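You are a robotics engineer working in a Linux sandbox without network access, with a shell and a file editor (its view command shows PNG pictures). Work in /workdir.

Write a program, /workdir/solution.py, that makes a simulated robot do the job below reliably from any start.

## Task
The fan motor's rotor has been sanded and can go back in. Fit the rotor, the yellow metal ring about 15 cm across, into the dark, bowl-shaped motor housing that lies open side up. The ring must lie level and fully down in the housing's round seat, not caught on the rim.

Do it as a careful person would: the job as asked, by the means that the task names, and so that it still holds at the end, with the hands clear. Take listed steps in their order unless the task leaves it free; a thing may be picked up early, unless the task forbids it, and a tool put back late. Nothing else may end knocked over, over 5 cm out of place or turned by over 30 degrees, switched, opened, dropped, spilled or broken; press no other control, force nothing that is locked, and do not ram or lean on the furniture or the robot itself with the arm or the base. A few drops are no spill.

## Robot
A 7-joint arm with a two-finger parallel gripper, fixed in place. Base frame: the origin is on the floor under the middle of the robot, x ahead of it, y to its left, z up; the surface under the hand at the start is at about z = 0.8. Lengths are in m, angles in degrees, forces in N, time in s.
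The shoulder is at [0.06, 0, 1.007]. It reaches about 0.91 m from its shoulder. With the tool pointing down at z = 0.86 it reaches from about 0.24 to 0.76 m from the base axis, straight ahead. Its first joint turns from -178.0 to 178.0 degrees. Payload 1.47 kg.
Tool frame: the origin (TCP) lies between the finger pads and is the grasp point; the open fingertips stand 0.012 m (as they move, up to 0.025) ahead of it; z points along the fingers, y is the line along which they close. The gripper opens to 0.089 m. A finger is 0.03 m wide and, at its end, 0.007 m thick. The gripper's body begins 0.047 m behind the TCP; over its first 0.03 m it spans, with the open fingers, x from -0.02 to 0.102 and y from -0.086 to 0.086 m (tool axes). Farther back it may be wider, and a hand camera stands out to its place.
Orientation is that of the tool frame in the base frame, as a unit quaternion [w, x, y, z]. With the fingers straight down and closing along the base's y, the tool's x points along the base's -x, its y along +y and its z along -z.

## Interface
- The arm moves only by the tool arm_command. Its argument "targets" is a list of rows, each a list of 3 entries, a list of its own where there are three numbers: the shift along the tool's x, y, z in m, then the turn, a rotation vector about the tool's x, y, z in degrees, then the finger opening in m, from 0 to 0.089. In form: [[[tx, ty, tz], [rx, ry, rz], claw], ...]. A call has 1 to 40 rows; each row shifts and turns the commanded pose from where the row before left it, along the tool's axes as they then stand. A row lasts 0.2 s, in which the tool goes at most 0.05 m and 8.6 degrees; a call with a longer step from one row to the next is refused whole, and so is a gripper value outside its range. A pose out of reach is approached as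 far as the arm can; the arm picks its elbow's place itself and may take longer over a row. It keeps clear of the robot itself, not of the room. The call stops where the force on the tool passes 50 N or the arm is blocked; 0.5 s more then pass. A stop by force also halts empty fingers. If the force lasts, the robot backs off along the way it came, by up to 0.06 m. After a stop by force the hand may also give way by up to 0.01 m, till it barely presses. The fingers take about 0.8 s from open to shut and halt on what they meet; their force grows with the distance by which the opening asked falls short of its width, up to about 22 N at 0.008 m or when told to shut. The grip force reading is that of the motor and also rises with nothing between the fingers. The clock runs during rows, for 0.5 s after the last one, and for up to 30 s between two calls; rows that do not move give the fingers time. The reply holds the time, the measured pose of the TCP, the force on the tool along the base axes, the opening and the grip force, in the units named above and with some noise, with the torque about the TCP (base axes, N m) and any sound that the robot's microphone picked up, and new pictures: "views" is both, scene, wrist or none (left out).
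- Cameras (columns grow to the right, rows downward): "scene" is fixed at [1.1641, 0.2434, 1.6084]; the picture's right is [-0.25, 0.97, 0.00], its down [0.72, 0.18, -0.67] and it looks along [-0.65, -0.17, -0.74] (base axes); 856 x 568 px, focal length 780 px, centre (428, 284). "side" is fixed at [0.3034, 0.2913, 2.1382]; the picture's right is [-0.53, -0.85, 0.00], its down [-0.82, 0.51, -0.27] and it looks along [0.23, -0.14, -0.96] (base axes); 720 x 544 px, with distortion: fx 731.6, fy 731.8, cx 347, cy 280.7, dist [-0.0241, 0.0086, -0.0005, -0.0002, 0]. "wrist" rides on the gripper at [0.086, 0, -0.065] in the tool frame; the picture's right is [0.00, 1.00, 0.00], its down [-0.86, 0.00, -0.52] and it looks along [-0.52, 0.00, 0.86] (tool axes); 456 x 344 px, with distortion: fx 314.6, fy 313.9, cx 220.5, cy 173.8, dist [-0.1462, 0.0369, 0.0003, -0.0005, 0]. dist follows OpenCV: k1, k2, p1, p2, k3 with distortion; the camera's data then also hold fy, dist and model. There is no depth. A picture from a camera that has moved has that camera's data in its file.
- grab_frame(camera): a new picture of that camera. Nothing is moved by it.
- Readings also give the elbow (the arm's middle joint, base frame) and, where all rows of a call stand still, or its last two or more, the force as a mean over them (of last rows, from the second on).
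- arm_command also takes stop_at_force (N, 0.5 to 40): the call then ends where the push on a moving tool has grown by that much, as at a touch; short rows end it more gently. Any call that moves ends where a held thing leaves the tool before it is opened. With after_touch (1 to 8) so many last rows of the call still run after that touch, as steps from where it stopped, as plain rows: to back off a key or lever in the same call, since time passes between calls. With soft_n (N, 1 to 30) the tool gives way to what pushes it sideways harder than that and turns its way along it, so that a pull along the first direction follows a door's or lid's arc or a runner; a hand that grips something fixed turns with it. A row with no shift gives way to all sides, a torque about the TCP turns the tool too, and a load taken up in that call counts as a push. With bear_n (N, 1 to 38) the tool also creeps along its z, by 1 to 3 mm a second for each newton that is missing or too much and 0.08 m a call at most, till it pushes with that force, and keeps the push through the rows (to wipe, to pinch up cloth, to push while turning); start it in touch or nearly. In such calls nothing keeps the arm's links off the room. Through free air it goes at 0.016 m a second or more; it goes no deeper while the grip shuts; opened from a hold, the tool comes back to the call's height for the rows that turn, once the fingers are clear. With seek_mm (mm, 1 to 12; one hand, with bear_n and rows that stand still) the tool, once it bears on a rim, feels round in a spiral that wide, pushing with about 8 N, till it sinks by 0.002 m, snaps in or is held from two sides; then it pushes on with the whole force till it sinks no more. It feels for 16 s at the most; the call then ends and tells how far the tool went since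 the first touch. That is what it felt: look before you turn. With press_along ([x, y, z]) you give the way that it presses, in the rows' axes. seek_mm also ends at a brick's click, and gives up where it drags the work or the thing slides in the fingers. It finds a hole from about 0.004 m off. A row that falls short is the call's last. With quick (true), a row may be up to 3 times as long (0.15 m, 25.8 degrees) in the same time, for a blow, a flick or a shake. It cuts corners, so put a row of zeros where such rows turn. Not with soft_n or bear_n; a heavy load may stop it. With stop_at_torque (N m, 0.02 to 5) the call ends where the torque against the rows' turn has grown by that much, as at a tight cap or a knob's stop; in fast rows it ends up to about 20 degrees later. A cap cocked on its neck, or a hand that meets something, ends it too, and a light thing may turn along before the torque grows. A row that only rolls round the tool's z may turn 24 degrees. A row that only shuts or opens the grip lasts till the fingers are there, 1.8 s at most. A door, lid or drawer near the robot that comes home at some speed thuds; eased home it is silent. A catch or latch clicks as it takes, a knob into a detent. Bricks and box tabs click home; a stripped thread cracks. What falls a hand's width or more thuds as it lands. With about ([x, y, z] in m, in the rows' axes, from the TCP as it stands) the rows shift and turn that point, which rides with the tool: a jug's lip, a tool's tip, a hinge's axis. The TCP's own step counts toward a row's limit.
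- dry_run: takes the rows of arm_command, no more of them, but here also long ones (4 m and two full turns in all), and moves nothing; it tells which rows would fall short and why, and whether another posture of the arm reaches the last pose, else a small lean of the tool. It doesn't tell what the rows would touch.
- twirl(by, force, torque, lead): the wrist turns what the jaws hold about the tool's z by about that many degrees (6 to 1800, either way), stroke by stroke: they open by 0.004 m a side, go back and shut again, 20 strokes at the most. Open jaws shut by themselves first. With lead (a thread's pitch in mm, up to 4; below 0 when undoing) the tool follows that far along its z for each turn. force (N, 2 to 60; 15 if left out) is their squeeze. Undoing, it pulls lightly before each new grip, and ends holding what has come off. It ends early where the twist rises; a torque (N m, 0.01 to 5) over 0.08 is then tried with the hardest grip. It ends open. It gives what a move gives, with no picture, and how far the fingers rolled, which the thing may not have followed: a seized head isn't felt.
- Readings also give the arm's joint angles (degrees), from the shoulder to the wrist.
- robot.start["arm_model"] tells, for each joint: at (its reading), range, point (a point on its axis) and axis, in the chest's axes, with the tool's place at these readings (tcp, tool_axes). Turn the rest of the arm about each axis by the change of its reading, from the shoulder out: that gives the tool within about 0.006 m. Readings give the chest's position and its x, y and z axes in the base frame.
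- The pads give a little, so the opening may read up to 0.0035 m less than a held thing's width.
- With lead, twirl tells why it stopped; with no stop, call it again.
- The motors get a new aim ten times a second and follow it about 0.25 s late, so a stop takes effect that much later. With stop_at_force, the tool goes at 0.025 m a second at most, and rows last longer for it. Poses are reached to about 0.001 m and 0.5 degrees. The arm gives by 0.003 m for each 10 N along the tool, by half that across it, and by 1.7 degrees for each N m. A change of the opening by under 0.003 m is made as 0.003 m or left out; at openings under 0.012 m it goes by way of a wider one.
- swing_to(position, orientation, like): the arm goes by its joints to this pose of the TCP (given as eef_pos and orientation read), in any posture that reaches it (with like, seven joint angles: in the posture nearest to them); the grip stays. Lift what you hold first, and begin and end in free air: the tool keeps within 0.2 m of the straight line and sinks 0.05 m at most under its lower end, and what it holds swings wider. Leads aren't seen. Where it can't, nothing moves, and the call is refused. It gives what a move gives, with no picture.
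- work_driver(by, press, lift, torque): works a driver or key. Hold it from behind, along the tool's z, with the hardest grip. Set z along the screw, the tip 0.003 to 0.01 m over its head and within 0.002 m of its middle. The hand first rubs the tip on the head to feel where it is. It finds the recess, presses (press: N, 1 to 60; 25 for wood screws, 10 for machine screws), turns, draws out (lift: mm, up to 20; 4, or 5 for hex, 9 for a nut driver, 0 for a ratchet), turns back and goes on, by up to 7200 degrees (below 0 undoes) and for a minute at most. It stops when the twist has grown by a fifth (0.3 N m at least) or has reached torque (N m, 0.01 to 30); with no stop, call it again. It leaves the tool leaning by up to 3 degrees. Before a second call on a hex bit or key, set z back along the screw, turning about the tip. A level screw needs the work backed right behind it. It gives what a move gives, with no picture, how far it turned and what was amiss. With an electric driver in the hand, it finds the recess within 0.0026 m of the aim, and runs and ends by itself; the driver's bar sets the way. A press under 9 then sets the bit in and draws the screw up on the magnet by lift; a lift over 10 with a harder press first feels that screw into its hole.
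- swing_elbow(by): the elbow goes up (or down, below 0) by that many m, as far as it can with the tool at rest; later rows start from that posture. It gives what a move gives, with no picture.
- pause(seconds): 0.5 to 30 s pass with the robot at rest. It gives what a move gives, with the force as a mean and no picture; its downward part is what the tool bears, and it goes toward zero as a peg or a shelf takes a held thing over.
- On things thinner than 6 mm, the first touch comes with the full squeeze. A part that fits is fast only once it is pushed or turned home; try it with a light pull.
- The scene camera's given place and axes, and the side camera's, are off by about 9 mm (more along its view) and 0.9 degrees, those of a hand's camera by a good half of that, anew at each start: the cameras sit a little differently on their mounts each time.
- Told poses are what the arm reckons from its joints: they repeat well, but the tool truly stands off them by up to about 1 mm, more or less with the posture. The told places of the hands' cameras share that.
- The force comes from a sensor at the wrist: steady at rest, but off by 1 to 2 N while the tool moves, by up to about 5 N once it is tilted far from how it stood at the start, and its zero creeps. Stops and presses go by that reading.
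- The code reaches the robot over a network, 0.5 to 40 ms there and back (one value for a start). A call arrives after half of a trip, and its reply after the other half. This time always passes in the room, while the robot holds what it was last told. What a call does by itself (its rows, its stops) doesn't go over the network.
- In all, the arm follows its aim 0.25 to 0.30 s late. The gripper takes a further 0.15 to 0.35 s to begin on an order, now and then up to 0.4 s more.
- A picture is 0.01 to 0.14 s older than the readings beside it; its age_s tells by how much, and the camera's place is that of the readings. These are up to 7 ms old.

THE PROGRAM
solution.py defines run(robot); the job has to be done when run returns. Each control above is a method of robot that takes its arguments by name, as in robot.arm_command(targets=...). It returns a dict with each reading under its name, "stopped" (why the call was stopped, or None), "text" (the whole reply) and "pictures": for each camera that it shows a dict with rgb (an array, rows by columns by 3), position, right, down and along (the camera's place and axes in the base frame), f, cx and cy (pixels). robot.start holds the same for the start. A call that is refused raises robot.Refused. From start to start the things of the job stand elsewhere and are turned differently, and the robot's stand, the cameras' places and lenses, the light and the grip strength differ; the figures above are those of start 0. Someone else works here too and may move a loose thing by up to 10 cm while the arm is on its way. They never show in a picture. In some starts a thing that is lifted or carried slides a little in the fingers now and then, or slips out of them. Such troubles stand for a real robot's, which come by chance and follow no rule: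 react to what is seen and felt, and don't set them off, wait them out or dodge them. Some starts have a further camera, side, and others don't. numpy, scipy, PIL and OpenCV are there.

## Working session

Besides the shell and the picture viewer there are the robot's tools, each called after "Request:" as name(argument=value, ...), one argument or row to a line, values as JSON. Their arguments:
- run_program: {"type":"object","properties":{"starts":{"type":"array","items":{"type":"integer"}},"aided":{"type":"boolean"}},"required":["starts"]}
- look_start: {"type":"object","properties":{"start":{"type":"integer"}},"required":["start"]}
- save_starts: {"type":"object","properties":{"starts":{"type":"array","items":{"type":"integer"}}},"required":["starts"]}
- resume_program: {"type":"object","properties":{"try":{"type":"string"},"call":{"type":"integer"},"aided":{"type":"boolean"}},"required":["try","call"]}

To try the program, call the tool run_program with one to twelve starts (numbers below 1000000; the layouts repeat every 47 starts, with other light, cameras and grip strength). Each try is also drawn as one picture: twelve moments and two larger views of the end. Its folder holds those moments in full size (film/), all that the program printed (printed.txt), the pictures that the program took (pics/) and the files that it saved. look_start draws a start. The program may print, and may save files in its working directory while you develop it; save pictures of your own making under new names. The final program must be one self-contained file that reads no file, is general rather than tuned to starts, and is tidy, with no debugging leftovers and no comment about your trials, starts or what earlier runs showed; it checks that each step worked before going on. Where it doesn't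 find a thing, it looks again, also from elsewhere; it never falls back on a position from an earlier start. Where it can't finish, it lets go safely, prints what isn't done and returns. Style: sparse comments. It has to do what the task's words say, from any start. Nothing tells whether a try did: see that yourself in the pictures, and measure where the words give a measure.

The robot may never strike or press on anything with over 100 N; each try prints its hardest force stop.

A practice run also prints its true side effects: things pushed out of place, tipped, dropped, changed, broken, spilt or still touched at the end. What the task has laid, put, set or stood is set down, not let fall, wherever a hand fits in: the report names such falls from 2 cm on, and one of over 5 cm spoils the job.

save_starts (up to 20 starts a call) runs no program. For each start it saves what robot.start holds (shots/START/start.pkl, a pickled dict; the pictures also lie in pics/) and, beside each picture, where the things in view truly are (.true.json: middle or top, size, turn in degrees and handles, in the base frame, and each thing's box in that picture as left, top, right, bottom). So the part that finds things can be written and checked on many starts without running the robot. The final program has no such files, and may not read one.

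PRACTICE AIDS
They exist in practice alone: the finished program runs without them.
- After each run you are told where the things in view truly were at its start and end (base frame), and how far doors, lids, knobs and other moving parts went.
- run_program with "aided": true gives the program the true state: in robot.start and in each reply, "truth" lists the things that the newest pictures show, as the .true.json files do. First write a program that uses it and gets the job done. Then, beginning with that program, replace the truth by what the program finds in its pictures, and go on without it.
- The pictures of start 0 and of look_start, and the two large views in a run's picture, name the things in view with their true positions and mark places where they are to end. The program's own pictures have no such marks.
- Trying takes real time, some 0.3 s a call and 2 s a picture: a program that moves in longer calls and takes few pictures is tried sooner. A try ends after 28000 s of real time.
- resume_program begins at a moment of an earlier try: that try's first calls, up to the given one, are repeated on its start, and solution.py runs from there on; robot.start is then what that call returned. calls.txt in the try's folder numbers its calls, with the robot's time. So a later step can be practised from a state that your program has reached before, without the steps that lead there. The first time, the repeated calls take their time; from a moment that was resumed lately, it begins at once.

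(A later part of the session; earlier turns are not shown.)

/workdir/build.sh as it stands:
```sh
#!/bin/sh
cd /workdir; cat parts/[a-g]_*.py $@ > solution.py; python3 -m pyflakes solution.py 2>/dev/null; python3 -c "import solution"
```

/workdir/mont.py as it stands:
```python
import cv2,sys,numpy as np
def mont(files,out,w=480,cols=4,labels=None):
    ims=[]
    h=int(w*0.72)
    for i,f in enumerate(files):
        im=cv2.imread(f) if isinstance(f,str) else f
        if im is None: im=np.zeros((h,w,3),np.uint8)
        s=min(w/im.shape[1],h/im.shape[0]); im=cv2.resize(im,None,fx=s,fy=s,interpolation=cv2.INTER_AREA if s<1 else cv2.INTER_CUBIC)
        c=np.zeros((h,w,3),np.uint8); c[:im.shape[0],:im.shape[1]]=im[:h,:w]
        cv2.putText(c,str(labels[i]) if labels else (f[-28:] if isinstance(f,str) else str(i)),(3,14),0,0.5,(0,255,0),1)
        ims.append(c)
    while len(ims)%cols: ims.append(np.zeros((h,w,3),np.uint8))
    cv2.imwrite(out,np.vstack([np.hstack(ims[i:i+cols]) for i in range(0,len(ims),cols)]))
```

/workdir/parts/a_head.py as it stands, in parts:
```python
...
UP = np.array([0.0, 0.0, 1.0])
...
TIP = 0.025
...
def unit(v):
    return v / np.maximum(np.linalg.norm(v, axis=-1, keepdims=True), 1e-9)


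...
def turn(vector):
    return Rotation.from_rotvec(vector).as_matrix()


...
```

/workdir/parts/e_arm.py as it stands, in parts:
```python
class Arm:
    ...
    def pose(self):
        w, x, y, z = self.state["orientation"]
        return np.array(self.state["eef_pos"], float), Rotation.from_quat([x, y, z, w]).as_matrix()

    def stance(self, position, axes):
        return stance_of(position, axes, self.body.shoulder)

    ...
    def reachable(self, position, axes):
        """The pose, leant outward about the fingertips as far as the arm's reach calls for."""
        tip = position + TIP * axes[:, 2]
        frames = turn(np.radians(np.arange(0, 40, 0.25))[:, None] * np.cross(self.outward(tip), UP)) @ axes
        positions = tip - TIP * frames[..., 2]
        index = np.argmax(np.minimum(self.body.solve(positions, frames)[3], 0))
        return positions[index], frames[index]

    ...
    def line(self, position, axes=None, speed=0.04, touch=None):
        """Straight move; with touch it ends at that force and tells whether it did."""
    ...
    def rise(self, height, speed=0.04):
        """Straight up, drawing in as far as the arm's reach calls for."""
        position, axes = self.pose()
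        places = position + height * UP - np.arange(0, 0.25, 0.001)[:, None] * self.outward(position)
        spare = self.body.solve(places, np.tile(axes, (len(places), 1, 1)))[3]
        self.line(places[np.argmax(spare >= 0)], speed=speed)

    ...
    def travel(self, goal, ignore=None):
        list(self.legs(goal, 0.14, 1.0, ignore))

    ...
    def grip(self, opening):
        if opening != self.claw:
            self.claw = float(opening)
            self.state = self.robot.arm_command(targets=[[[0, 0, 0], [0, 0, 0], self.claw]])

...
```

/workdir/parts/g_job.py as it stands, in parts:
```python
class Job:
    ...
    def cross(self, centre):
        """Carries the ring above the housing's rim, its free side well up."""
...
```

Request:
run_program(
  starts=[0,1,2],
  aided=true,
)

```text
start 0: the program ran to its end; ended at 185 s after 98 calls; force stops 0; side effects: none; picture: runs/009_start0/film.png
truly, at the start (base frame, m): rotor ring middle [0.787, -0.049, 0.815], turned 90.0 degrees; rotor seat of the housing top [0.576, 0.338, 0.828], turned 90.0 degrees; steel pipe stand middle [0.576, 0.025, 0.953], turned 90.0 degrees; dark motor housing middle [0.576, 0.338, 0.827], turned 90.0 degrees; old ball bearing middle [0.576, 0.338, 0.816], turned 90.0 degrees; red nozzle cap middle [0.726, 0.285, 0.939], turned 90.0 degrees; tan oil bottle middle [0.726, 0.285, 0.859], turned 90.0 degrees
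truly, at the end (base frame, m): rotor ring middle [0.575, 0.337, 0.84], turned 86.0 degrees; rotor seat of the housing top [0.576, 0.338, 0.828], turned 90.0 degrees; red nozzle cap middle [0.726, 0.285, 0.939], turned 90.0 degrees; dark motor housing middle [0.576, 0.338, 0.827], turned 90.0 degrees; old ball bearing middle [0.576, 0.338, 0.816], turned 90.0 degrees; tan oil bottle middle [0.726, 0.285, 0.859], turned 90.0 degrees; blue bottle cap middle [0.886, 0.385, 1.052], turned 90.0 degrees; jaw of the red combination pliers middle [0.699, 0.134, 0.81], turned to 0.0 degrees (shut 0.0, open 32.0); black stator lead middle [0.845, 0.265, 0.856]; red combination pliers middle [0.693, 0.117, 0.81], turned -58.0 degrees; steel pipe stand middle [0.575, 0.025, 0.953], turned 90.0 degrees; dark grey water bottle middle [0.886, 0.385, 0.929], turned 90.0 degrees; black taped joint middle [0.665, 0.097, 0.809], turned 75.0 degrees; white terminal link middle [0.831, 0.377, 0.801], turned 65.0 degrees; wound stator middle [0.873, 0.283, 0.872], turned 76.0 degrees; torn cardboard scrap middle [0.748, 0.094, 0.805], turned 90.0 degrees
truly, parts that move: jaw of the red combination pliers turns from 0 (shut) to 32 (open) degrees: -0 at the start, -0 to -0 on the way, 0 at the end; jaw of the old red pliers turns from 0 (shut) to 32 (open) degrees: 0 at the start, 0 to 0 on the way, 0 at the end
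Trying again: the housing is no longer where it was seen.
The rotor lies level and fully down in the housing's seat.

start 1: the program ran to its end; ended at 232 s after 131 calls; force stops 0; side effects: none; picture: runs/009_start1/film.png
truly, at the start (base frame, m): rotor ring middle [0.051, -0.787, 0.815], turned 0.0 degrees; rotor seat of the housing top [0.438, -0.576, 0.828], turned 0.0 degrees; steel pipe stand middle [0.125, -0.576, 0.953], turned 0.0 degrees; black taped joint middle [0.197, -0.665, 0.809], turned -15.0 degrees; red nozzle cap middle [0.385, -0.726, 0.939], turned 0.0 degrees; red combination pliers middle [0.216, -0.693, 0.81], turned -148.0 degrees; white wire curl middle [0.204, -0.681, 0.804], turned 0.0 degrees; dark motor housing middle [0.438, -0.576, 0.827], turned 0.0 degrees; jaw of the red combination pliers middle [0.234, -0.699, 0.81], turned to -0.0 degrees (shut 0.0, open 32.0); old ball bearing middle [0.438, -0.576, 0.816], turned 0.0 degrees; bare copper offcut middle [0.176, -0.708, 0.804], turned 0.0 degrees; tan oil bottle middle [0.385, -0.726, 0.859], turned 0.0 degrees
truly, at the end (base frame, m): rotor ring middle [0.437, -0.575, 0.84], turned 34.0 degrees; rotor seat of the housing top [0.438, -0.577, 0.828], turned 0.0 degrees; red nozzle cap middle [0.385, -0.726, 0.939], turned 0.0 degrees; dark motor housing middle [0.438, -0.577, 0.827], turned 0.0 degrees; old ball bearing middle [0.438, -0.577, 0.816], turned 0.0 degrees; tan oil bottle middle [0.385, -0.726, 0.859], turned 0.0 degrees; steel pipe stand middle [0.125, -0.576, 0.953], turned 0.0 degrees; jaw of the red combination pliers middle [0.234, -0.699, 0.81], turned to -0.0 degrees (shut 0.0, open 32.0); red combination pliers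 middle [0.216, -0.693, 0.81], turned -148.0 degrees; black taped joint middle [0.197, -0.665, 0.809], turned -15.0 degrees; blue bottle cap middle [0.485, -0.887, 1.052], turned 0.0 degrees; black stator lead middle [0.365, -0.845, 0.856]; white wire curl middle [0.204, -0.681, 0.804], turned 0.0 degrees; dark grey water bottle middle [0.485, -0.887, 0.929], turned 0.0 degrees; small brass nut middle [0.458, -0.826, 0.802], turned 10.0 degrees; white terminal link middle [0.476, -0.831, 0.801], turned -25.0 degrees
truly, parts that move: jaw of the red combination pliers turns from 0 (shut) to 32 (open) degrees: -0 at the start, -0 to -0 on the way, -0 at the end; jaw of the old red pliers turns from 0 (shut) to 32 (open) degrees: 0 at the start, 0 to 0 on the way, 0 at the end
Trying again: the ring slipped out of the fingers.
Trying again: the ring hangs askew.
Trying again: the ring slipped out of the fingers.
The rotor lies level and fully down in the housing's seat.

start 2: the program ran to its end; ended at 339 s after 192 calls; force stops 0; side effects: none; picture: runs/009_start2/film.png
truly, at the start (base frame, m): rotor ring middle [0.001, -0.787, 0.815], turned 0.0 degrees; rotor seat of the housing top [0.388, -0.576, 0.828], turned 0.0 degrees
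truly, at the end (base frame, m): rotor ring middle [0.39, -0.583, 0.847], turned 22.0 degrees; rotor seat of the housing top [0.393, -0.587, 0.828], turned 0.0 degrees; red nozzle cap middle [0.335, -0.726, 0.939], turned 0.0 degrees; dark motor housing middle [0.393, -0.587, 0.827], turned 0.0 degrees; old ball bearing middle [0.393, -0.587, 0.816], turned 0.0 degrees; tan oil bottle middle [0.335, -0.726, 0.859], turned 0.0 degrees; jaw of the red combination pliers middle [0.184, -0.699, 0.81], turned to 0.0 degrees (shut 0.0, open 32.0); red combination pliers middle [0.166, -0.693, 0.81], turned -148.0 degrees; steel pipe stand middle [0.075, -0.576, 0.953], turned 0.0 degrees; black stator lead middle [0.315, -0.845, 0.856]; black taped joint middle [0.147, -0.665, 0.809], turned -15.0 degrees; blue bottle cap middle [0.435, -0.887, 1.052], turned 0.0 degrees; white wire curl middle [0.154, -0.681, 0.804], turned 0.0 degrees; dark grey water bottle middle [0.435, -0.887, 0.929], turned 0.0 degrees; small brass nut middle [0.408, -0.826, 0.802], turned 10.0 degrees; white terminal link middle [0.426, -0.831, 0.801], turned -25.0 degrees
truly, parts that move: jaw of the red combination pliers turns from 0 (shut) to 32 (open) degrees: -0 at the start, -0 to -0 on the way, 0 at the end; jaw of the old red pliers turns from 0 (shut) to 32 (open) degrees: 0 at the start, 0 to 0 on the way, 0 at the end
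Trying again: the ring slid in the fingers.
Trying again: the ring slipped out of the fingers.
Trying again: the ring slipped out of the fingers.
Trying again: the ring slid in the fingers.
Trying again: the ring is no longer where it was seen.
Trying again: the ring slipped out of the fingers.
Trying again: the ring slipped out of the fingers.
Trying again: the fingers have no room at the ring.
Trying again: the fingers have no room at the ring.
Trying again: the fingers have no room at the ring.
Not done: the rotor was not seen lying in the housing's seat.
```

```bash
cd /workdir && cut -c1-150 runs/009_start0/out.txt | grep -v -E '^[0-9]+ (pau|swi)' | head -110
```

```text
1 pic scene ([0.787, -0.049, 0.815], 0) ([0.576, 0.338, 0.827], 0)
2 pic side ([0.787, -0.049, 0.815], 0) ([0.576, 0.338, 0.827], 0)
   search_housing ([0.599 0.347 0.855] 0.721) 0.9s
   search_housing ([0.572 0.326 0.855] 0.826) 0.8s
3 arm 4.4 [0.3731, 0.2486, 1.2097] F [0.2, 0.3, -0.3] T [-0.05, 0.04, 0.01] w 0.0888 J3 -2 
5 pic scene ([0.787, -0.049, 0.815], 0)
   search_post ([0.59  0.035 0.8  ] 1.000) 0.9s
   search_post ([0.59  0.035 0.8  ] 0.996) 0.9s
> look_at ([0.572 0.326 0.855])
6 arm 14.5 [0.5933, 0.3089, 1.0243] F [0.3, -0.1, 0.0] T [0.02, 0.05, 0.0] w 0.0888 J3 -1 
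8 pic wrist ([0.787, -0.049, 0.815], 0) ([0.576, 0.338, 0.827], 0)
   search_housing ([0.578 0.338 0.855] 0.762) 0.0s
   search_hub ([0.5779 0.3385 0.855 ] 0.605) 0.3s
> look_at ([0.5779 0.3385 0.855 ] 0.250 130 (0 0))
9 arm 19.4 [0.5754, 0.3172, 1.0157] F [0.3, 0.0, 0.0] T [0.0, 0.03, 0.0] w 0.0888 J3 -9 
11 pic wrist ([0.787, -0.049, 0.815], 0) ([0.576, 0.338, 0.827], 0)
> look_at ([0.5779 0.3385 0.855 ] 0.330 40 (10 -20))
12 arm 25.4 [0.6049, 0.2645, 1.0813] F [0.1, 0.2, 0.0] T [-0.01, 0.03, 0.02] w 0.0888 J3 2 
14 pic wrist ([0.787, -0.049, 0.815], 0) ([0.576, 0.338, 0.827], 0)
> look_at ([0.5779 0.3385 0.855 ] 0.250 -70 (0 0))
15 arm 32.2 [0.5731, 0.3601, 1.015] F [0.2, 0.2, -0.2] T [-0.03, 0.04, 0.0] w 0.0888 J3 17 
17 pic wrist ([0.787, -0.049, 0.815], 0) ([0.576, 0.338, 0.827], 0)
> look_at ([0.59  0.035 0.88 ] 0.350 -70 (0 -20))
18 arm 37.2 [0.4355, 0.067, 1.0869] F [0.4, 0.2, -0.3] T [-0.05, 0.05, -0.01] w 0.0888 J3 2 
20 pic wrist ([0.787, -0.049, 0.815], 0) ([0.576, 0.338, 0.827], 0)
> look_at ([0.59  0.035 0.88 ] 0.350 -130 (0 -15))
21 arm 39.5 [0.4368, 0.0672, 1.087] F [0.2, 0.3, 0.0] T [-0.05, 0.03, -0.01] w 0.0888 J3 2 
23 pic wrist ([0.787, -0.049, 0.815], 0) ([0.576, 0.338, 0.827], 0)
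   calibrate [ 0.0003 -0.0016  0.0116 -0.0011  0.0053 -0.0034] 2.3s
   search_post ([0.572 0.021 0.8  ] 0.829) 0.4s
> look_at ([ 0.797 -0.04   0.812])
24 arm 48.6 [0.4781, -0.1394, 1.0551] F [0.3, -0.2, 0.0] T [0.0, 0.04, 0.0] w 0.0888 J3 8 
25 arm 54.2 [0.7673, -0.0777, 1.0106] F [0.1, 0.0, 0.0] T [-0.01, 0.03, 0.0] w 0.0888 J3 7 
27 pic wrist ([0.787, -0.049, 0.815], 0)
   fit_ring (Ring([ 0.7874 -0.0492  0.8137] t0.3) 1.000) 0.1s
   measure_ring (Ring([ 0.7874 -0.0492  0.8137] t0.3) 1.000) 0.2s
> pick (Ring([ 0.7874 -0.0492  0.8137] t0.3) .)
   choose_grasp (([ 0.7324 -0.0893  0.8267] lean0.3) None) 0.2s
28 arm 57.2 [0.7672, -0.0777, 1.0104] F [0.2, 0.1, -0.1] T [-0.03, 0.03, 0.0] w 0.0296 J3 7 
29 arm 59.6 [0.7328, -0.0886, 0.871] F [0.4, -0.2, 0.1] T [0.03, 0.06, 0.0] w 0.0296 J3 13 
31 pic wrist ([0.787, -0.049, 0.815], 0)
   calibrate [ 0.0002 -0.0015  0.0114 -0.0008  0.0052 -0.0021] 2.2s
   fit_ring (Ring([ 0.7871 -0.0488  0.8133] t0.5) 0.433) 0.1s
   fit_ring (Ring([ 0.7874 -0.0492  0.8138] t0.2) 0.713) 0.2s
32 arm 63.5 [0.7321, -0.0899, 0.8615] F [0.6, -0.1, 0.1] T [0.01, 0.08, 0.0] w 0.0296 J3 13 
33 arm 66.5 [0.7324, -0.0892, 0.8331] F [0.4, 0.3, 0.1] T [-0.05, 0.06, 0.0] w 0.0296 J3 13 
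34 arm 68.8 [0.7326, -0.0894, 0.8286] F [0.0, -0.2, 1.0] T [0.02, 0.06, 0.01] w 0.0296 J3 12 stopped in row 9: the force on the tool changed by as muc
35 arm 70.2 [0.7329, -0.0886, 0.8288] F [1.6, 2.0, 1.9] T [0.04, 0.08, 0.07] w 0.0144 J3 12 
> bring ()
36 arm 72.5 [0.7306, -0.0897, 0.8595] F [0.1, 0.1, -6.0] T [-0.24, 0.34, 0.0] w 0.0148 J3 14 
37 arm 75.8 [0.6165, -0.1688, 0.859] F [0.3, 0.1, -6.0] T [-0.16, 0.42, 0.0] w 0.0148 J3 11 
38 arm 78.8 [0.4796, -0.1832, 0.8589] F [0.3, -0.2, -5.9] T [-0.04, 0.43, 0.0] w 0.0148 J3 7 
39 arm 81.8 [0.3764, -0.094, 0.8601] F [0.3, 0.0, -5.9] T [-0.05, 0.44, 0.0] w 0.0148 J3 10 
40 arm 84.7 [0.345, 0.0412, 0.8589] F [0.2, -0.3, -5.5] T [-0.12, 0.4, 0.01] w 0.0148 J3 22 
41 arm 87.7 [0.3027, 0.1587, 0.8604] F [0.0, -0.2, -6.1] T [-0.18, 0.35, 0.0] w 0.0148 J3 33 
> cross ([0.5779 0.3385 0.855 ])
42 arm 89.8 [0.3022, 0.1586, 0.895] F [0.3, 0.2, -5.2] T [-0.26, 0.37, -0.01] w 0.0148 J3 29 
43 arm 92.4 [0.3744, 0.2062, 0.895] F [0.2, 0.1, -5.5] T [-0.24, 0.38, 0.01] w 0.0148 J3 36 
44 arm 95.2 [0.4473, 0.2524, 0.8941] F [0.1, -0.1, -5.8] T [-0.2, 0.35, 0.02] w 0.0148 J3 44 
45 arm 97.8 [0.5189, 0.3009, 0.8944] F [0.3, 0.2, -5.7] T [-0.26, 0.4, 0.0] w 0.0148 J3 41 
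> insert ()
47 pic wrist ([0.578, 0.339, 0.892], 9) ([0.576, 0.338, 0.827], 0)
   search_hub ([0.576  0.3386 0.855 ] 0.293) 1.1s
! insert the housing is no longer where it was seen
> let_go ()
> cross ([0.3938 0.2181 0.855 ])
48 arm 100.9 [0.5195, 0.3005, 0.8942] F [0.2, 0.2, -5.5] T [-0.25, 0.38, 0.01] w 0.0148 J3 41 
49 arm 103.2 [0.4577, 0.2605, 0.8947] F [0.4, 0.2, -5.6] T [-0.24, 0.41, 0.01] w 0.0148 J3 44 
50 arm 105.6 [0.3964, 0.2204, 0.8941] F [0.0, 0.1, -5.8] T [-0.24, 0.35, 0.01] w 0.0148 J3 42 
51 arm 108.0 [0.3359, 0.1797, 0.8944] F [0.4, 0.3, -5.7] T [-0.25, 0.41, 0.01] w 0.0148 J3 34 
52 arm 114.7 [0.3366, 0.1804, 0.8257] F [0.4, 0.1, -5.7] T [-0.22, 0.39, 0.01] w 0.0148 J3 44 stopped in row 31: the force on the tool changed by as m
53 arm 116.1 [0.337, 0.1809, 0.8259] F [0.2, 0.0, 0.3] T [0.01, 0.03, 0.0] w 0.0296 J3 44 
54 arm 117.8 [0.3369, 0.1811, 0.8661] F [0.1, 0.1, 0.0] T [-0.02, 0.02, -0.01] w 0.0296 J3 40 
55 arm 119.6 [0.3381, 0.1811, 0.9502] F [0.1, 0.1, 0.2] T [-0.01, 0.02, 0.0] w 0.0296 J3 33 
> look_at ([0.5779 0.3385 0.855 ])
56 arm 122.9 [0.5991, 0.3223, 1.0232] F [0.1, 0.5, 0.5] T [-0.07, 0.01, 0.0] w 0.0296 J3 38 
57 arm 124.4 [0.5991, 0.3223, 1.0232] F [0.2, 0.4, 0.5] T [-0.06, 0.03, 0.0] w 0.0888 J3 38 
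59 pic wrist ([0.395, 0.217, 0.812], 0) ([0.576, 0.338, 0.827], 0)
   search_housing ([0.5749 0.3355 0.855 ] 0.864) 0.0s
   search_hub ([0.5765 0.3371 0.855 ] 0.615) 0.3s
> look_at ([0.3941 0.2177 0.8129])
60 arm 128.4 [0.4252, 0.1937, 1.0098] F [0.5, -0.3, 0.3] T [0.02, 0.05, -0.01] w 0.0888 J3 39 
62 pic wrist ([0.395, 0.217, 0.812], 0) ([0.576, 0.338, 0.827], 0)
   fit_ring (Ring([0.395  0.2164 0.8102] t0.2) 1.000) 0.1s
   measure_ring (Ring([0.395  0.2164 0.8102] t0.2) 1.000) 0.2s
> pick (Ring([0.395  0.2164 0.8102] t0.2) .)
   choose_grasp (([0.3379 0.1795 0.8231] lean0.2) None) 0.2s
64 arm 133.1 [0.4256, 0.1941, 1.01] F [0.6, 0.2, 0.3] T [-0.03, 0.08, 0.0] w 0.0304 J3 -1 
65 arm 135.2 [0.3378, 0.18, 0.8684] F [0.3, 0.1, 0.3] T [-0.01, 0.03, 0.0] w 0.0304 J3 5 
67 pic wrist ([0.395, 0.217, 0.812], 0) ([0.576, 0.338, 0.827], 0)
   fit_ring (Ring([0.3948 0.2175 0.8092] t0.1) 0.383) 0.2s
   fit_ring (Ring([0.3953 0.2165 0.8105] t0.5) 0.692) 0.2s
68 arm 137.8 [0.3378, 0.1794, 0.8574] F [-0.1, 0.3, 0.4] T [-0.04, -0.02, 0.0] w 0.0304 J3 6 
69 arm 140.8 [0.3378, 0.1795, 0.8303] F [0.1, 0.2, 0.3] T [-0.02, 0.01, 0.0] w 0.0304 J3 6 
70 arm 143.2 [0.3382, 0.1799, 0.8248] F [0.1, -0.3, 0.8] T [0.02, 0.04, 0.0] w 0.0304 J3 6 stopped in row 9: the force on the tool changed by as much 
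71 arm 144.3 [0.3384, 0.1801, 0.8256] F [1.0, 1.1, 1.8] T [-0.02, 0.06, 0.14] w 0.0144 J3 6 
> bring ()
72 arm 146.9 [0.3365, 0.1785, 0.8593] F [0.4, 0.1, -5.6] T [-0.24, 0.39, 0.0] w 0.0148 J3 6 
73 arm 148.5 [0.3039, 0.1592, 0.8597] F [0.1, 0.1, -5.9] T [-0.25, 0.36, 0.0] w 0.0148 J3 5 
> cross ([0.5765 0.3371 0.855 ])
74 arm 150.6 [0.3028, 0.1589, 0.8941] F [0.3, 0.4, -5.5] T [-0.28, 0.4, 0.0] w 0.0148 J3 5 
75 arm 153.2 [0.3755, 0.2055, 0.8946] F [0.1, 0.2, -5.5] T [-0.26, 0.35, 0.0] w 0.0148 J3 7 
76 arm 155.7 [0.4465, 0.2524, 0.8939] F [0.1, 0.2, -5.6] T [-0.26, 0.36, 0.0] w 0.0148 J3 8 
77 arm 158.3 [0.5177, 0.2988, 0.894] F [0.3, 0.3, -5.8] T [-0.27, 0.39, 0.0] w 0.0148 J3 8 
> insert ()
79 pic wrist ([0.576, 0.336, 0.892], 10) ([0.576, 0.338, 0.827], 0)
   search_hub ([0.5762 0.3387 0.855 ] 0.301) 1.2s
80 arm 162.5 [0.519, 0.3019, 0.8901] F [0.1, 0.2, -5.4] T [-0.24, 0.35, 0.0] w 0.0148 J3 8 
81 arm 163.4 [0.5186, 0.3006, 0.89] F [0.3, 0.2, -5.5] T [-0.24, 0.37, -0.01] w 0.0148 J3 8 
83 pic wrist ([0.575, 0.337, 0.876], 0) ([0.576, 0.338, 0.827], 0)
```

```bash
cd /workdir && cat > show.sh <<'E'
#!/bin/sh
grep -v -E '^[0-9]+ (pau|swi)|search_housing|  fit_ring|w 0.08' $1/out.txt | sed -e 's/stopped in row \([0-9]*\): /S\1 /' -e 's/, / /g' -e 's/0\././g' | cut -c1-125
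E
chmod +x show.sh; ./show.sh runs/009_start2 | sed -n '/calibrate/,$p' | grep -v -E 'w .0(29|30)|look_at' | head -150
```

```text
   calibrate [-.0026 -.006  -.006  -.0067  .0104  .0009] 1.5s
   search_post ([ .07  -.574  .8  ] .789) .3s
27 pic wrist ([.001 -.787 .815] 0)
   measure_ring (Ring([-.0007 -.7871  .814 ] t.3) 1.000) .3s
> pick (Ring([-.0007 -.7871  .814 ] t.3) .)
   choose_grasp (([ .0037 -.7188  .8261] lean15.7) None) .2s
29 arm 55.1 [-.0401 -.7356 1.0097] F [-.2 .2 .1] T [-.02 -.04 .01] w .03 J3 -2 
30 arm 58.1 [.0038 -.7185 .8702] F [.0 .3 -.1] T [-.05 .01 -.01] w .03 J3 0 
32 pic wrist ([.001 -.787 .815] 0)
   calibrate [-.0024 -.0061 -.0059 -.0071  .0101 -.0001] 1.9s
33 arm 62.7 [.0036 -.7184 .8608] F [-.5 -.3 .3] T [.04 -.05 .01] w .03 J3 0 
34 arm 65.6 [.0037 -.7191 .833] F [-.5 -.1 .2] T [.02 -.06 .0] w .03 J3 0 
35 arm 67.3 [.0038 -.7193 .831] F [-.3 .5 1.1] T [-.04 -.04 -.01] w .03 J3 0 S6 the force on the tool changed by as much as w
36 arm 68.4 [.0043 -.7185 .8315] F [1.3 -1.6 1.0] T [.19 -.05 .08] w .0149 J3 0 
> bring ()
37 arm 71.4 [.0039 -.7176 .859] F [-.9 .4 -5.9] T [.35 -.18 .0] w .0161 J3 0 
38 arm 75.5 [-.0583 -.6048 .8585] F [-.5 .1 -4.9] T [.19 -.07 -.03] w .0175 J3 -3 
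! bring the ring slid in the fingers
> let_go ()
39 arm 77.9 [-.0568 -.6026 .8428] F [-.3 .2 -4.5] T [.36 -.14 .02] w .0163 J3 -2 S9 the force on the tool changed by as much 
46 pic wrist ([-.071 -.673 .82] 4) ([.388 -.576 .827] 0)
   search_hub ([ .3861 -.5767  .855 ] .631) .2s
49 pic wrist ([-.071 -.673 .82] 4)
   measure_ring (Ring([-.0722 -.6724  .8184] t3.8) 1.000) .2s
> pick (Ring([-.0722 -.6724  .8184] t3.8) .)
   choose_grasp (([-.099  -.611   .8357] lean3.8) None) .2s
54 pic wrist ([-.071 -.673 .82] 4)
58 arm 114.7 [-.0986 -.6119 .8372] F [.0 -.5 .4] T [-.05 -.06 .0] w .0149 J3 -1 
> bring ()
59 arm 116.6 [-.0996 -.609 .8592] F [-.2 .1 -5.8] T [.36 .15 .0] w .0149 J3 0 
60 arm 119.2 [-.11 -.5022 .8592] F [-.1 .1 -.1] T [.0 -.03 .0] w .0 J3 -3 S9 the held thing left the tool; the commanded pose
! bring the ring slipped out of the fingers
> let_go ()
61 arm 12.6 [-.1096 -.5025 .8591] F [-.2 .3 -.1] T [-.03 -.03 -.01] w .03 J3 -3 
62 arm 122.3 [-.1105 -.5019 .8993] F [-.3 .0 .2] T [.0 -.06 .0] w .03 J3 -4 
63 arm 123.7 [-.1103 -.5021 .9504] F [-.4 .0 -.2] T [.01 -.07 .01] w .03 J3 -5 
64 arm 129.2 [.3621 -.5839 1.0253] F [.0 .4 .0] T [-.06 -.01 .0] w .03 J3 18 
67 pic wrist ([-.087 -.602 .819] 3) ([.388 -.576 .827] 0)
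   search_hub ([ .3859 -.5766  .855 ] .632) .3s
70 pic wrist ([-.087 -.602 .819] 3)
   measure_ring (Ring([-.0882 -.6018  .8175] t3.3) 1.000) .2s
> pick (Ring([-.0882 -.6018  .8175] t3.3) .)
   choose_grasp (([-.0712 -.536   .8302] lean3.3) None) .2s
74 pic wrist ([-.087 -.602 .819] 3)
78 arm 153.3 [-.0719 -.5364 .8259] F [.0 .2 1.0] T [.0 -.06 .06] w .0144 J3 -4 
> bring ()
79 arm 155.9 [-.0722 -.5351 .8583] F [-.2 .3 -5.9] T [.35 -.14 .0] w .0149 J3 -4 
80 arm 159.6 [-.032 -.4039 .8593] F [-.3 .5 -5.8] T [.33 -.16 .01] w .0149 J3 -5 
81 arm 162.7 [.0925 -.3372 .859] F [-.1 .1 -5.8] T [.38 .01 .0] w .0149 J3 5 
82 arm 164.3 [.1412 -.3202 .86] F [-.7 -.2 .1] T [.02 -.1 .01] w .0 J3 8 S6 the held thing left the tool; the commanded pose 
! bring the ring slipped out of the fingers
> let_go ()
83 arm 165.5 [.1416 -.32 .8597] F [-.1 .1 .0] T [-.02 -.03 .01] w .03 J3 8 
84 arm 167.2 [.1411 -.3199 .8999] F [-.1 .3 .0] T [-.04 -.02 -.01] w .03 J3 8 
85 arm 168.6 [.1407 -.3198 .9511] F [.4 .3 .4] T [-.05 .05 -.02] w .03 J3 7 
86 arm 172.4 [.3618 -.584 1.0239] F [.0 .4 -.1] T [-.07 -.01 .0] w .03 J3 14 
89 pic wrist ([.123 -.395 .812] 0) ([.388 -.576 .827] 0)
   search_hub ([ .3858 -.5769  .855 ] .635) .3s
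92 pic wrist ([.123 -.395 .812] 0) ([.388 -.576 .827] 0)
   measure_ring (Ring([ .1212 -.3956  .8107] t.3) 1.000) .2s
95 pic wrist ([.123 -.395 .812] 0) ([.388 -.576 .827] 0)
   measure_ring (Ring([ .1211 -.3955  .8107] t.5) 1.000) .1s
> pick (Ring([ .1211 -.3955  .8107] t.5) .)
   choose_grasp (([ .1108 -.3283  .8237] lean.5) None) .2s
99 pic wrist ([.123 -.395 .812] 0) ([.388 -.576 .827] 0)
103 arm 196.2 [.1115 -.3289 .8254] F [-.2 -.2 .1] T [.04 -.1 .09] w .0149 J3 7 
> bring ()
104 arm 198.8 [.1114 -.3275 .8595] F [.0 .5 -5.0] T [.25 .08 -.02] w .018 J3 6 
! bring the ring slid in the fingers
> let_go ()
105 arm 203.2 [.1106 -.3216 .829] F [-.5 .4 -4.5] T [.2 .0 -.02] w .0184 J3 5 S19 the force on the tool changed by as much as
107 arm 206.1 [.1099 -.3217 .8684] F [-.2 .4 -.2] T [-.07 -.03 .01] w .03 J3 5 
108 arm 207.8 [.1105 -.3217 .9497] F [-.5 .3 -.1] T [-.05 -.08 .03] w .03 J3 6 
109 arm 211.9 [.3609 -.5845 1.0234] F [.1 .7 -.1] T [-.11 .0 -.01] w .03 J3 11 
112 pic wrist ([.122 -.395 .812] 0) ([.388 -.576 .827] 0)
   search_hub ([ .386 -.577  .855] .632) .4s
115 pic wrist ([.122 -.395 .812] 0) ([.388 -.576 .827] 0)
   measure_ring (Ring([ .1207 -.395   .8106] t.4) 1.000) .2s
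> pick (Ring([ .1207 -.395   .8106] t.4) .)
   choose_grasp (([ .1105 -.3278  .8236] lean.4) None) .2s
119 pic wrist ([.165 -.34 .812] 0) ([.388 -.576 .827] 0)
! pick the ring is no longer where it was seen
> let_go ()
125 pic wrist ([.165 -.34 .812] 0) ([.388 -.576 .827] 0)
   search_hub ([ .3858 -.577   .855 ] .634) .3s
128 pic wrist ([.165 -.34 .812] 0) ([.388 -.576 .827] 0)
   measure_ring (Ring([ .1638 -.3398  .81  ] t.7) 1.000) .2s
131 pic wrist ([.165 -.34 .812] 0) ([.388 -.576 .827] 0)
   measure_ring (Ring([ .1641 -.3403  .8105] t.3) 1.000) .2s
> pick (Ring([ .1641 -.3403  .8105] t.3) .)
   choose_grasp (([ .1443 -.2753  .8236] lean.3) None) .2s
133 arm 245.9 [.131 -.3651 1.0102] F [.1 .2 .2] T [-.04 .0 .0] w .03 J3 -1 
134 arm 248.3 [.1449 -.2746 .8685] F [.3 .1 .0] T [-.01 .05 .01] w .03 J3 5 
136 pic wrist ([.165 -.34 .812] 0) ([.388 -.576 .827] 0)
137 arm 25.8 [.1434 -.2755 .8581] F [.1 .1 -.1] T [-.01 .02 .01] w .03 J3 5 
138 arm 253.8 [.1447 -.2757 .8311] F [.1 .5 .6] T [-.08 .0 .0] w .03 J3 5 
139 arm 256.3 [.1451 -.2763 .8251] F [.0 -.1 .6] T [.0 .0 .0] w .03 J3 5 S10 the force on the tool changed by as much as was 
140 arm 257.4 [.1452 -.2758 .8255] F [2.6 .2 1.9] T [-.03 -.03 -.01] w .0144 J3 5 
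> bring ()
141 arm 259.3 [.1454 -.2744 .8535] F [.1 .3 .7] T [-.03 .0 .0] w .0 J3 5 S8 the held thing left the tool; the commanded pose 
! bring the ring slipped out of the fingers
> let_go ()
142 arm 26.6 [.1451 -.2745 .8532] F [-.1 .1 .4] T [-.01 -.02 .0] w .03 J3 5 
143 arm 262.4 [.1451 -.2746 .8934] F [.1 .1 -.1] T [-.01 .03 .0] w .03 J3 4 
144 arm 263.8 [.1452 -.2742 .9509] F [-.1 .3 -.1] T [-.05 -.02 .0] w .03 J3 7 
145 arm 267.8 [.3617 -.5847 1.0239] F [-.1 .3 .3] T [-.04 -.02 .0] w .03 J3 12 
148 pic wrist ([.165 -.34 .812] 0) ([.388 -.576 .827] 0)
   search_hub ([ .3859 -.577   .855 ] .634) .3s
151 pic wrist ([.165 -.34 .812] 0) ([.388 -.576 .827] 0)
   measure_ring (Ring([ .1635 -.3396  .8107] t.3) 1.000) .2s
> pick (Ring([ .1635 -.3396  .8107] t.3) .)
   choose_grasp (([ .1437 -.2746  .8237] lean.3) None) .2s
155 pic wrist ([.165 -.34 .812] 0) ([.388 -.576 .827] 0)
159 arm 29.4 [.144 -.2755 .8258] F [1.6 -.9 3.4] T [.0 .02 .17] w .0149 J3 13 
> bring ()
160 arm 293.7 [.1438 -.2743 .86] F [.0 .3 -5.9] T [.33 .13 .02] w .0149 J3 11 
161 arm 295.9 [.224 -.2906 .8592] F [.1 .0 -5.7] T [.33 .18 .0] w .0149 J3 17 
> cross ([ .3859 -.577   .855 ])
162 arm 298.2 [.2234 -.2895 .8949] F [-.3 .1 -5.7] T [.34 .16 .0] w .0149 J3 15 
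163 arm 30.8 [.2657 -.3655 .8937] F [.0 .3 -5.7] T [.32 .21 -.01] w .0149 J3 17 
164 arm 303.3 [.3097 -.4409 .8951] F [-.2 .0 -5.3] T [.38 .19 .02] w .0149 J3 17 
165 arm 305.9 [.3514 -.5154 .8945] F [-.6 1.3 -5.7] T [.35 .2 -.01] w .0196 J3 18 
166 arm 309.4 [.3487 -.5108 .8912] F [-.5 .5 -4.2] T [.22 .03 .07] w .0223 J3 11 
167 arm 311.6 [.3476 -.5091 .8877] F [-2.7 2.7 -.9] T [.02 -.09 .09] w .0216 J3 -22 
168 arm 312.8 [.3473 -.5091 .8878] F [-1.0 -.1 -1.3] T [-.24 -.28 .08] w .0211 J3 -19 
169 arm 314.0 [.3487 -.5112 .8876] F [-1.2 .4 1.7] T [-.03 -.04 .03] w .0 J3 -8 S4 the held thing left the tool; the commande
! cross the ring slipped out of the fingers
> let_go ()
170 arm 315.3 [.3487 -.5112 .8875] F [-.7 .4 .1] T [-.04 -.06 .04] w .03 J3 -8 
171 arm 317.1 [.3481 -.5108 .928] F [-1.0 .5 .1] T [-.05 -.09 .05] w .03 J3 8 
172 arm 318.0 [.3482 -.5113 .9505] F [-.6 .3 .3] T [-.01 -.05 .04] w .03 J3 17 
173 arm 321.1 [.3619 -.5838 1.0251] F [-.2 .1 -.1] T [-.01 -.02 .01] w .03 J3 25 
176 pic wrist ([.39 -.583 .847] 8) ([.393 -.587 .827] 0)
   search_hub ([ .391  -.5876  .855 ] .658) .3s
179 pic wrist ([.39 -.583 .847] 8) ([.393 -.587 .827] 0)
   measure_ring (Ring([ .3882 -.5828  .8452] t7.9) 1.000) .3s
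> pick (Ring([ .3882 -.5828  .8452] t7.9) .)
! choose_grasp the fingers have no room at the ring
! pick the fingers have no room at the ring
> let_go ()
183 pic wrist ([.39 -.583 .847] 8) ([.393 -.587 .827] 0)
   search_hub ([ .391  -.5873  .855 ] .654) .3s
186 pic wrist ([.39 -.583 .847] 8) ([.393 -.587 .827] 0)
   measure_ring (Ring([ .3882 -.5827  .8454] t8.0) .992) .2s
> pick (Ring([ .3882 -.5827  .8454] t8.0) .)
! choose_grasp the fingers have no room at the ring
! pick the fingers have no room at the ring
> let_go ()
189 pic wrist ([.39 -.583 .847] 8) ([.393 -.587 .827] 0)
   search_hub ([ .3911 -.5871  .855 ] .654) .3s
```

```bash
cd /workdir && ./show.sh runs/009_start1 | sed -n '/calibrate/,$p' | grep -E 'w .0 |w .01|^!|^> (cr|in|br)|hub' | cut -c1-100; sed -n 176,181p runs/009_start2/calls.txt
cat > parts/x_push.py <<'E'

def tr(r,name='rotor ring'):
    for t in r.get('truth') or []:
        if t['name']==name: return t
def run(robot):
    j=Job(robot); a=j.arm
    def pic():
        r=robot.grab_frame(camera='wrist'); t,h=tr(r),tr(r,'dark motor housing')
        print(t['centre'],t['tilt'],h['centre'],h['tilt'],a.state['eef_pos'],a.state['ft_force'])
        return np.array(t['centre']),np.array(h['centre'])
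    C,H=pic(); w=unit((H-C)*[1,1,0]); a.grip(0)
    R=np.c_[np.cross(UP,-w),-w,-UP]
    p=(C+0.038*w)*[1,1,0]+(0.836+TIP)*UP
    a.travel(a.stance(*a.reachable(p+0.04*UP,R))); a.line(*a.reachable(p,R),speed=0.02,touch=3); pic()
    for r in (0.048,0.051,0.053,0.055,0.057,0.06):
        a.line(*a.reachable(p+(r-0.038)*w,R),speed=0.006); pic()
E
./build.sh parts/x_push.py
```

```text
36 arm 67.8 [.0367 -.7184 .8314] F [.3 -2.0 2.7] T [-.07 .0 -.02] w .0153 J3 0 
> bring ()
37 arm 7.7 [.0361 -.7175 .8591] F [.1 .1 -6.7] T [.38 .07 -.01] w .0153 J3 1 
38 arm 74.0 [-.0349 -.6053 .8589] F [-.3 .2 -6.5] T [.35 -.03 -.01] w .0153 J3 -3 
39 arm 75.7 [-.0534 -.5466 .8583] F [-.2 .4 -.7] T [-.06 -.06 -.01] w .0 J3 -5 S6 the held thing lef
! bring the ring slipped out of the fingers
   search_hub ([ .4379 -.5752  .855 ] .652) .3s
60 arm 113.5 [-.0279 -.584 .8303] F [.0 .1 -.3] T [-.09 -.04 .01] w .0144 J3 -8 
> bring ()
61 arm 115.9 [-.029 -.5826 .8594] F [-.2 .5 -6.4] T [.32 -.09 .0] w .0144 J3 -8 
62 arm 119.0 [-.0147 -.4701 .8598] F [-.3 .9 -6.5] T [.25 -.11 .01] w .0147 J3 -11 
63 arm 121.7 [.0444 -.3753 .8595] F [-.3 .7 -6.5] T [.29 -.07 .0] w .0159 J3 -4 
64 arm 124.5 [.1488 -.3316 .8592] F [-.5 .8 -6.4] T [.27 .03 .0] w .0159 J3 3 
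65 arm 127.2 [.2573 -.3007 .8611] F [-.5 .2 -5.8] T [.28 .12 .0] w .0159 J3 10 
! bring the ring hangs askew
66 arm 13.9 [.2568 -.2998 .828] F [-.6 1.2 -5.1] T [.16 .22 -.03] w .0159 J3 10 S16 the force on the
   search_hub ([ .438  -.5753  .855 ] .651) .3s
84 arm 159.5 [.2577 -.3014 .8257] F [.2 -.1 .9] T [-.14 .06 -.08] w .0147 J3 13 
> bring ()
85 arm 161.5 [.2576 -.3005 .8548] F [-.7 .5 -.4] T [-.07 -.11 .0] w .0 J3 12 S8 the held thing left 
! bring the ring slipped out of the fingers
   search_hub ([ .4378 -.5754  .855 ] .648) .3s
104 arm 192.1 [.2575 -.3 .8256] F [-.1 .0 1.4] T [-.07 -.04 -.02] w .0147 J3 3 
> bring ()
105 arm 194.6 [.2574 -.2978 .8592] F [-.2 .7 -6.6] T [.22 .18 .0] w .0147 J3 3 
106 arm 195.8 [.2565 -.3006 .8601] F [-.5 .5 -6.2] T [.28 .15 .01] w .0147 J3 3 
> cross ([ .4378 -.5754  .855 ])
107 arm 197.9 [.2564 -.3002 .8949] F [-.8 .8 -6.2] T [.22 .1 .0] w .0147 J3 2 
108 arm 20.5 [.3037 -.3736 .8945] F [-.3 .5 -6.6] T [.26 .17 .01] w .0147 J3 2 
109 arm 203.1 [.3523 -.4452 .8945] F [-.8 .6 -6.6] T [.25 .11 .01] w .0147 J3 1 
110 arm 205.6 [.3992 -.5165 .8946] F [-.6 1.0 -6.2] T [.2 .13 .0] w .0147 J3 0 
> insert ()
   search_hub ([ .4382 -.5755  .855 ] .371) 1.0s
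113 arm 209.7 [.4004 -.5192 .8898] F [-.4 .6 -6.3] T [.24 .14 .0] w .0147 J3 2 
114 arm 21.8 [.4005 -.5181 .89] F [-.6 .6 -6.1] T [.24 .12 .0] w .0147 J3 3 
   search_hub ([ .4381 -.5755  .855 ] .652) .1s
117 arm 212.9 [.4007 -.5183 .8879] F [-.4 .7 -6.3] T [.24 .16 .01] w .0147 J3 3 
118 arm 214.4 [.4016 -.5198 .8841] F [-.4 .9 -6.3] T [.22 .16 .01] w .0147 J3 2 
119 arm 217.1 [.4024 -.5211 .8819] F [-.5 .7 -6.8] T [.22 .17 .01] w .0147 J3 2 
120 arm 219.2 [.4016 -.5203 .8787] F [-.8 .5 -4.4] T [.22 .12 .0] w .0147 J3 2 S8 the force on the t
121 arm 22.5 [.4022 -.5207 .8787] F [-.6 1.2 -4.1] T [.01 .01 .02] w .0153 J3 2 
   search_hub ([ .4378 -.5755  .855 ] .671) .3s
176 323.7 s grab_frame
177 325.5 s arm_command
178 326.5 s pause
179 326.6 s grab_frame
180 328.1 s swing_to
181 329.8 s arm_command
```

Request:
resume_program(
  try="009_start2",
  call=179,
  aided=true,
)

```text
start 2: the program ran to its end; ended at 342 s after 17 calls; force stops 0; side effects: rotor is still touched; picture: runs/010_start2/film.png
truly, at the start (base frame, m): rotor ring middle [0.001, -0.787, 0.815], turned 0.0 degrees; rotor seat of the housing top [0.388, -0.576, 0.828], turned 0.0 degrees
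truly, at the end (base frame, m): rotor ring middle [0.396, -0.59, 0.847], turned 22.0 degrees; rotor seat of the housing top [0.399, -0.594, 0.828], turned 0.0 degrees; dark motor housing middle [0.399, -0.594, 0.827], turned 0.0 degrees; old ball bearing middle [0.399, -0.594, 0.816], turned 0.0 degrees; tan oil bottle middle [0.335, -0.726, 0.859], turned 0.0 degrees; red nozzle cap middle [0.335, -0.726, 0.939], turned 0.0 degrees; small brass nut middle [0.408, -0.826, 0.802], turned 10.0 degrees; white terminal link middle [0.426, -0.831, 0.801], turned -25.0 degrees; black stator lead middle [0.315, -0.845, 0.856]; grey vent grille middle [0.588, -0.813, 0.815], turned 0.0 degrees; jaw of the red combination pliers middle [0.184, -0.699, 0.81], turned to 0.0 degrees (shut 0.0, open 32.0); dark grey water bottle middle [0.435, -0.887, 0.929], turned 0.0 degrees; red combination pliers middle [0.166, -0.693, 0.81], turned -148.0 degrees; wound stator middle [0.333, -0.873, 0.872], turned -14.0 degrees; white wire curl middle [0.154, -0.681, 0.804], turned 0.0 degrees; black taped joint middle [0.147, -0.665, 0.809], turned -15.0 degrees
truly, parts that move: jaw of the red combination pliers turns from 0 (shut) to 32 (open) degrees: -0 at the start, -0 to -0 on the way, 0 at the end; jaw of the old red pliers turns from 0 (shut) to 32 (open) degrees: 0 at the start, 0 to 0 on the way, 0 at the end
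[0.39, -0.583, 0.847] 8 [0.393, -0.587, 0.827] 0 [0.3617, -0.5852, 1.0575] [0.1, 0.4, 0.1]
[0.39, -0.583, 0.847] 8 [0.393, -0.587, 0.827] 0 [0.4128, -0.6132, 0.8612] [0.0, 0.2, 0.2]
[0.39, -0.583, 0.847] 8 [0.393, -0.587, 0.827] 0 [0.4189, -0.621, 0.8606] [-0.2, 0.3, 0.2]
[0.39, -0.583, 0.847] 8 [0.393, -0.587, 0.827] 0 [0.4198, -0.623, 0.8607] [-0.7, 1.1, 0.5]
[0.391, -0.583, 0.847] 8 [0.394, -0.588, 0.827] 0 [0.4207, -0.624, 0.8611] [-2.9, 3.5, 1.1]
[0.393, -0.586, 0.847] 8 [0.395, -0.59, 0.827] 0 [0.4224, -0.626, 0.8615] [-3.3, 3.8, 2.4]
[0.395, -0.588, 0.847] 8 [0.397, -0.592, 0.827] 0 [0.4237, -0.6284, 0.8616] [-2.8, 3.4, 2.0]
[0.396, -0.589, 0.847] 8 [0.399, -0.594, 0.827] 0 [0.4252, -0.6301, 0.8607] [-2.4, 3.3, 2.6]
```

```bash
cd /workdir && ls runs/009_start2/pics | grep png | tail -8; ls runs/010_start2/pics | grep png; python3 - <<'E'
from mont import *
import glob
a=sorted(glob.glob('runs/009_start2/pics/*wrist.png')); b=sorted(glob.glob('runs/010_start2/pics/*wrist.png'))
mont([a[3],a[-1],b[2],'runs/009_start0/pics/083_wrist.png'],'pics/m.png',w=800,cols=2)
E
```

```text
181_wrist.png
185_wrist.png
209_wrist.png
212_wrist.png
216_wrist.png
219_wrist.png
222_wrist.png
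225_wrist.png
213_wrist.png
214_wrist.png
218_wrist.png
220_wrist.png
222_wrist.png
224_wrist.png
226_wrist.png
229_wrist.png
231_wrist.png[ WARN:0@0.034] global loadsave.cpp:275 findDecoder imread_('runs/009_start0/pics/083_wrist.png'): can't open/read file: check file path/integrity
```

View /workdir/pics/m.png

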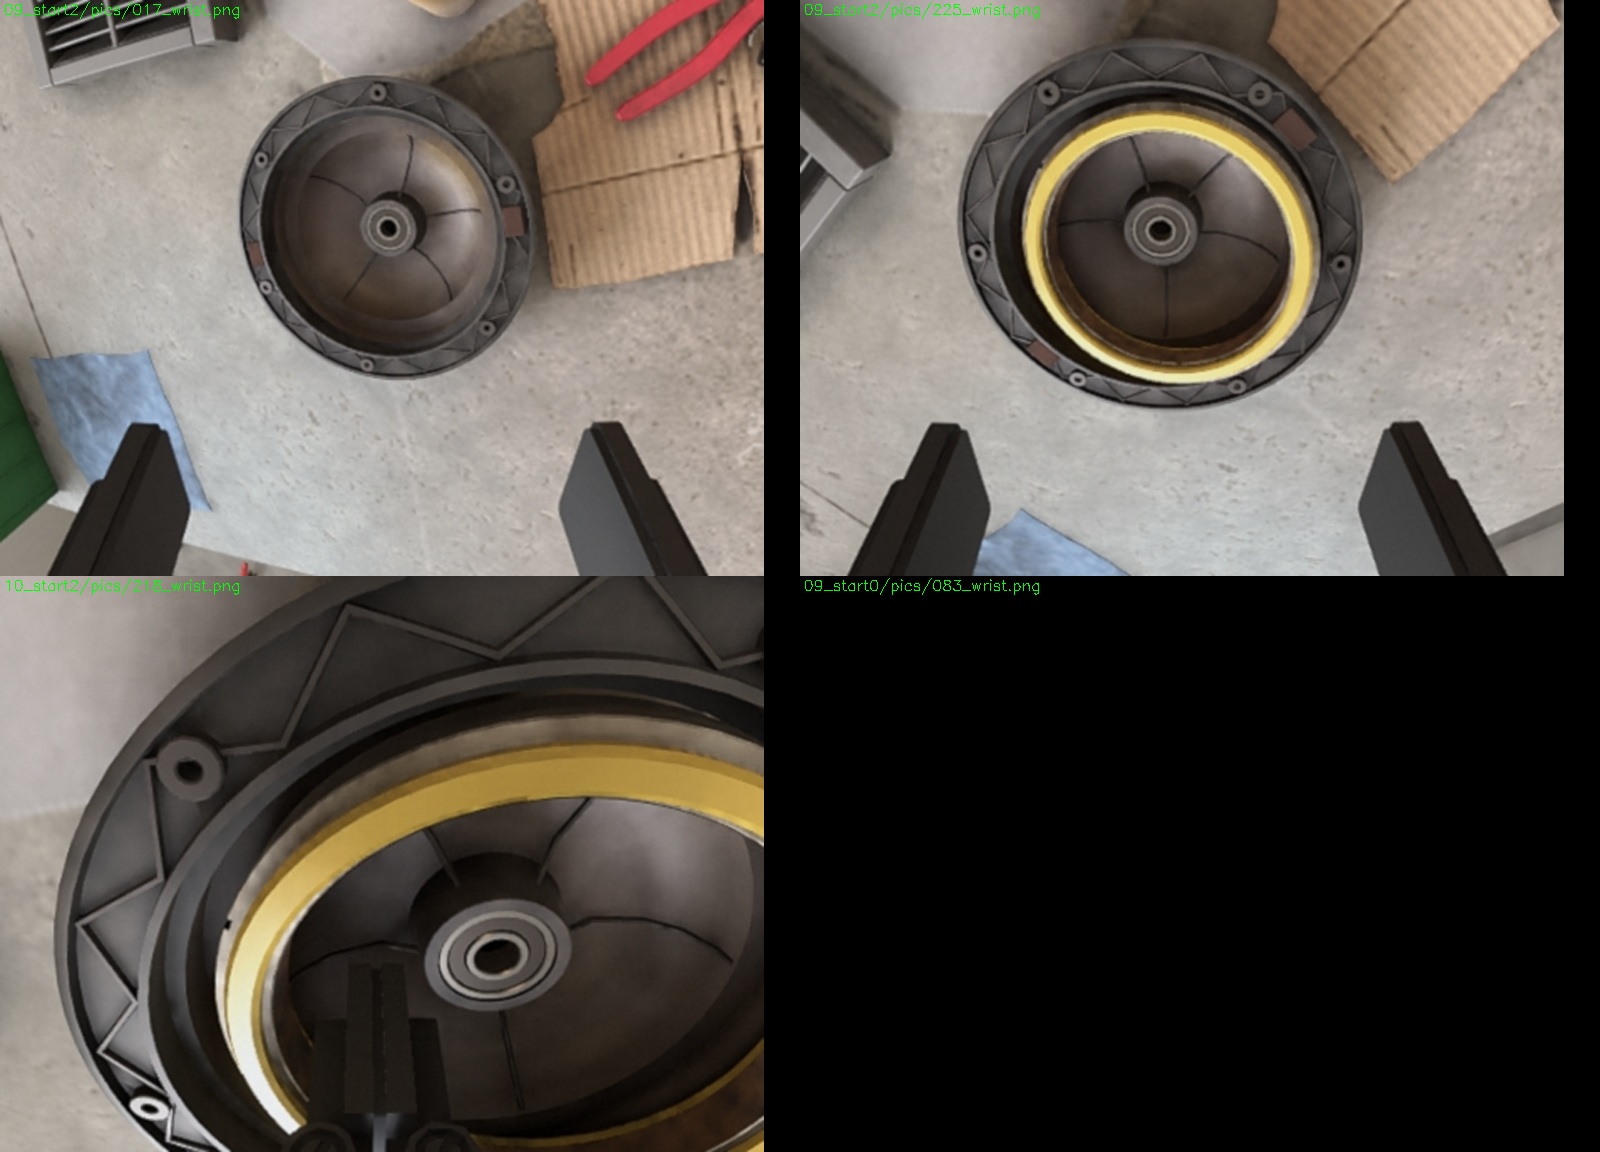

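```bash
cd /workdir && cat > parts/x_push.py <<'E'

def tr(r,name='rotor ring'):
    for t in r.get('truth') or []:
        if t['name']==name: return t
def run(robot):
    j=Job(robot); a=j.arm
    def pic():
        r=robot.grab_frame(camera='wrist'); t,h=tr(r),tr(r,'dark motor housing'); p,R=a.pose()
        print(t['centre'],t['tilt'],h['centre'],h['tilt'],np.round(p+R@[0,-0.007,TIP],4),a.state['ft_force'])
        return np.array(t['centre']),np.array(h['centre'])
    C,H=pic(); w=unit((H-C)*[1,1,0]); a.grip(0)
    R=np.c_[np.cross(UP,-w),-w,-UP]@turn([np.radians(32),0,0])
    def at(r,z): return (C+r*w)*[1,1,0]+z*UP-R@[0,-0.007,TIP],R
    a.travel(a.stance(*at(0.048,0.88))); print(a.line(*at(0.048,0.823),speed=0.015,touch=3)); pic()
    for r,z in ((0.055,0.823),(0.058,0.823),(0.060,0.825),(0.061,0.827),(0.062,0.829),(0.064,0.83),(0.066,0.83),(0.068,0.83),(0.05,0.828)):
        a.line(*at(r,z),speed=0.006); pic()
    a.rise(0.05); pic()
E
./build.sh parts/x_push.py
```

```text
(no output)
```

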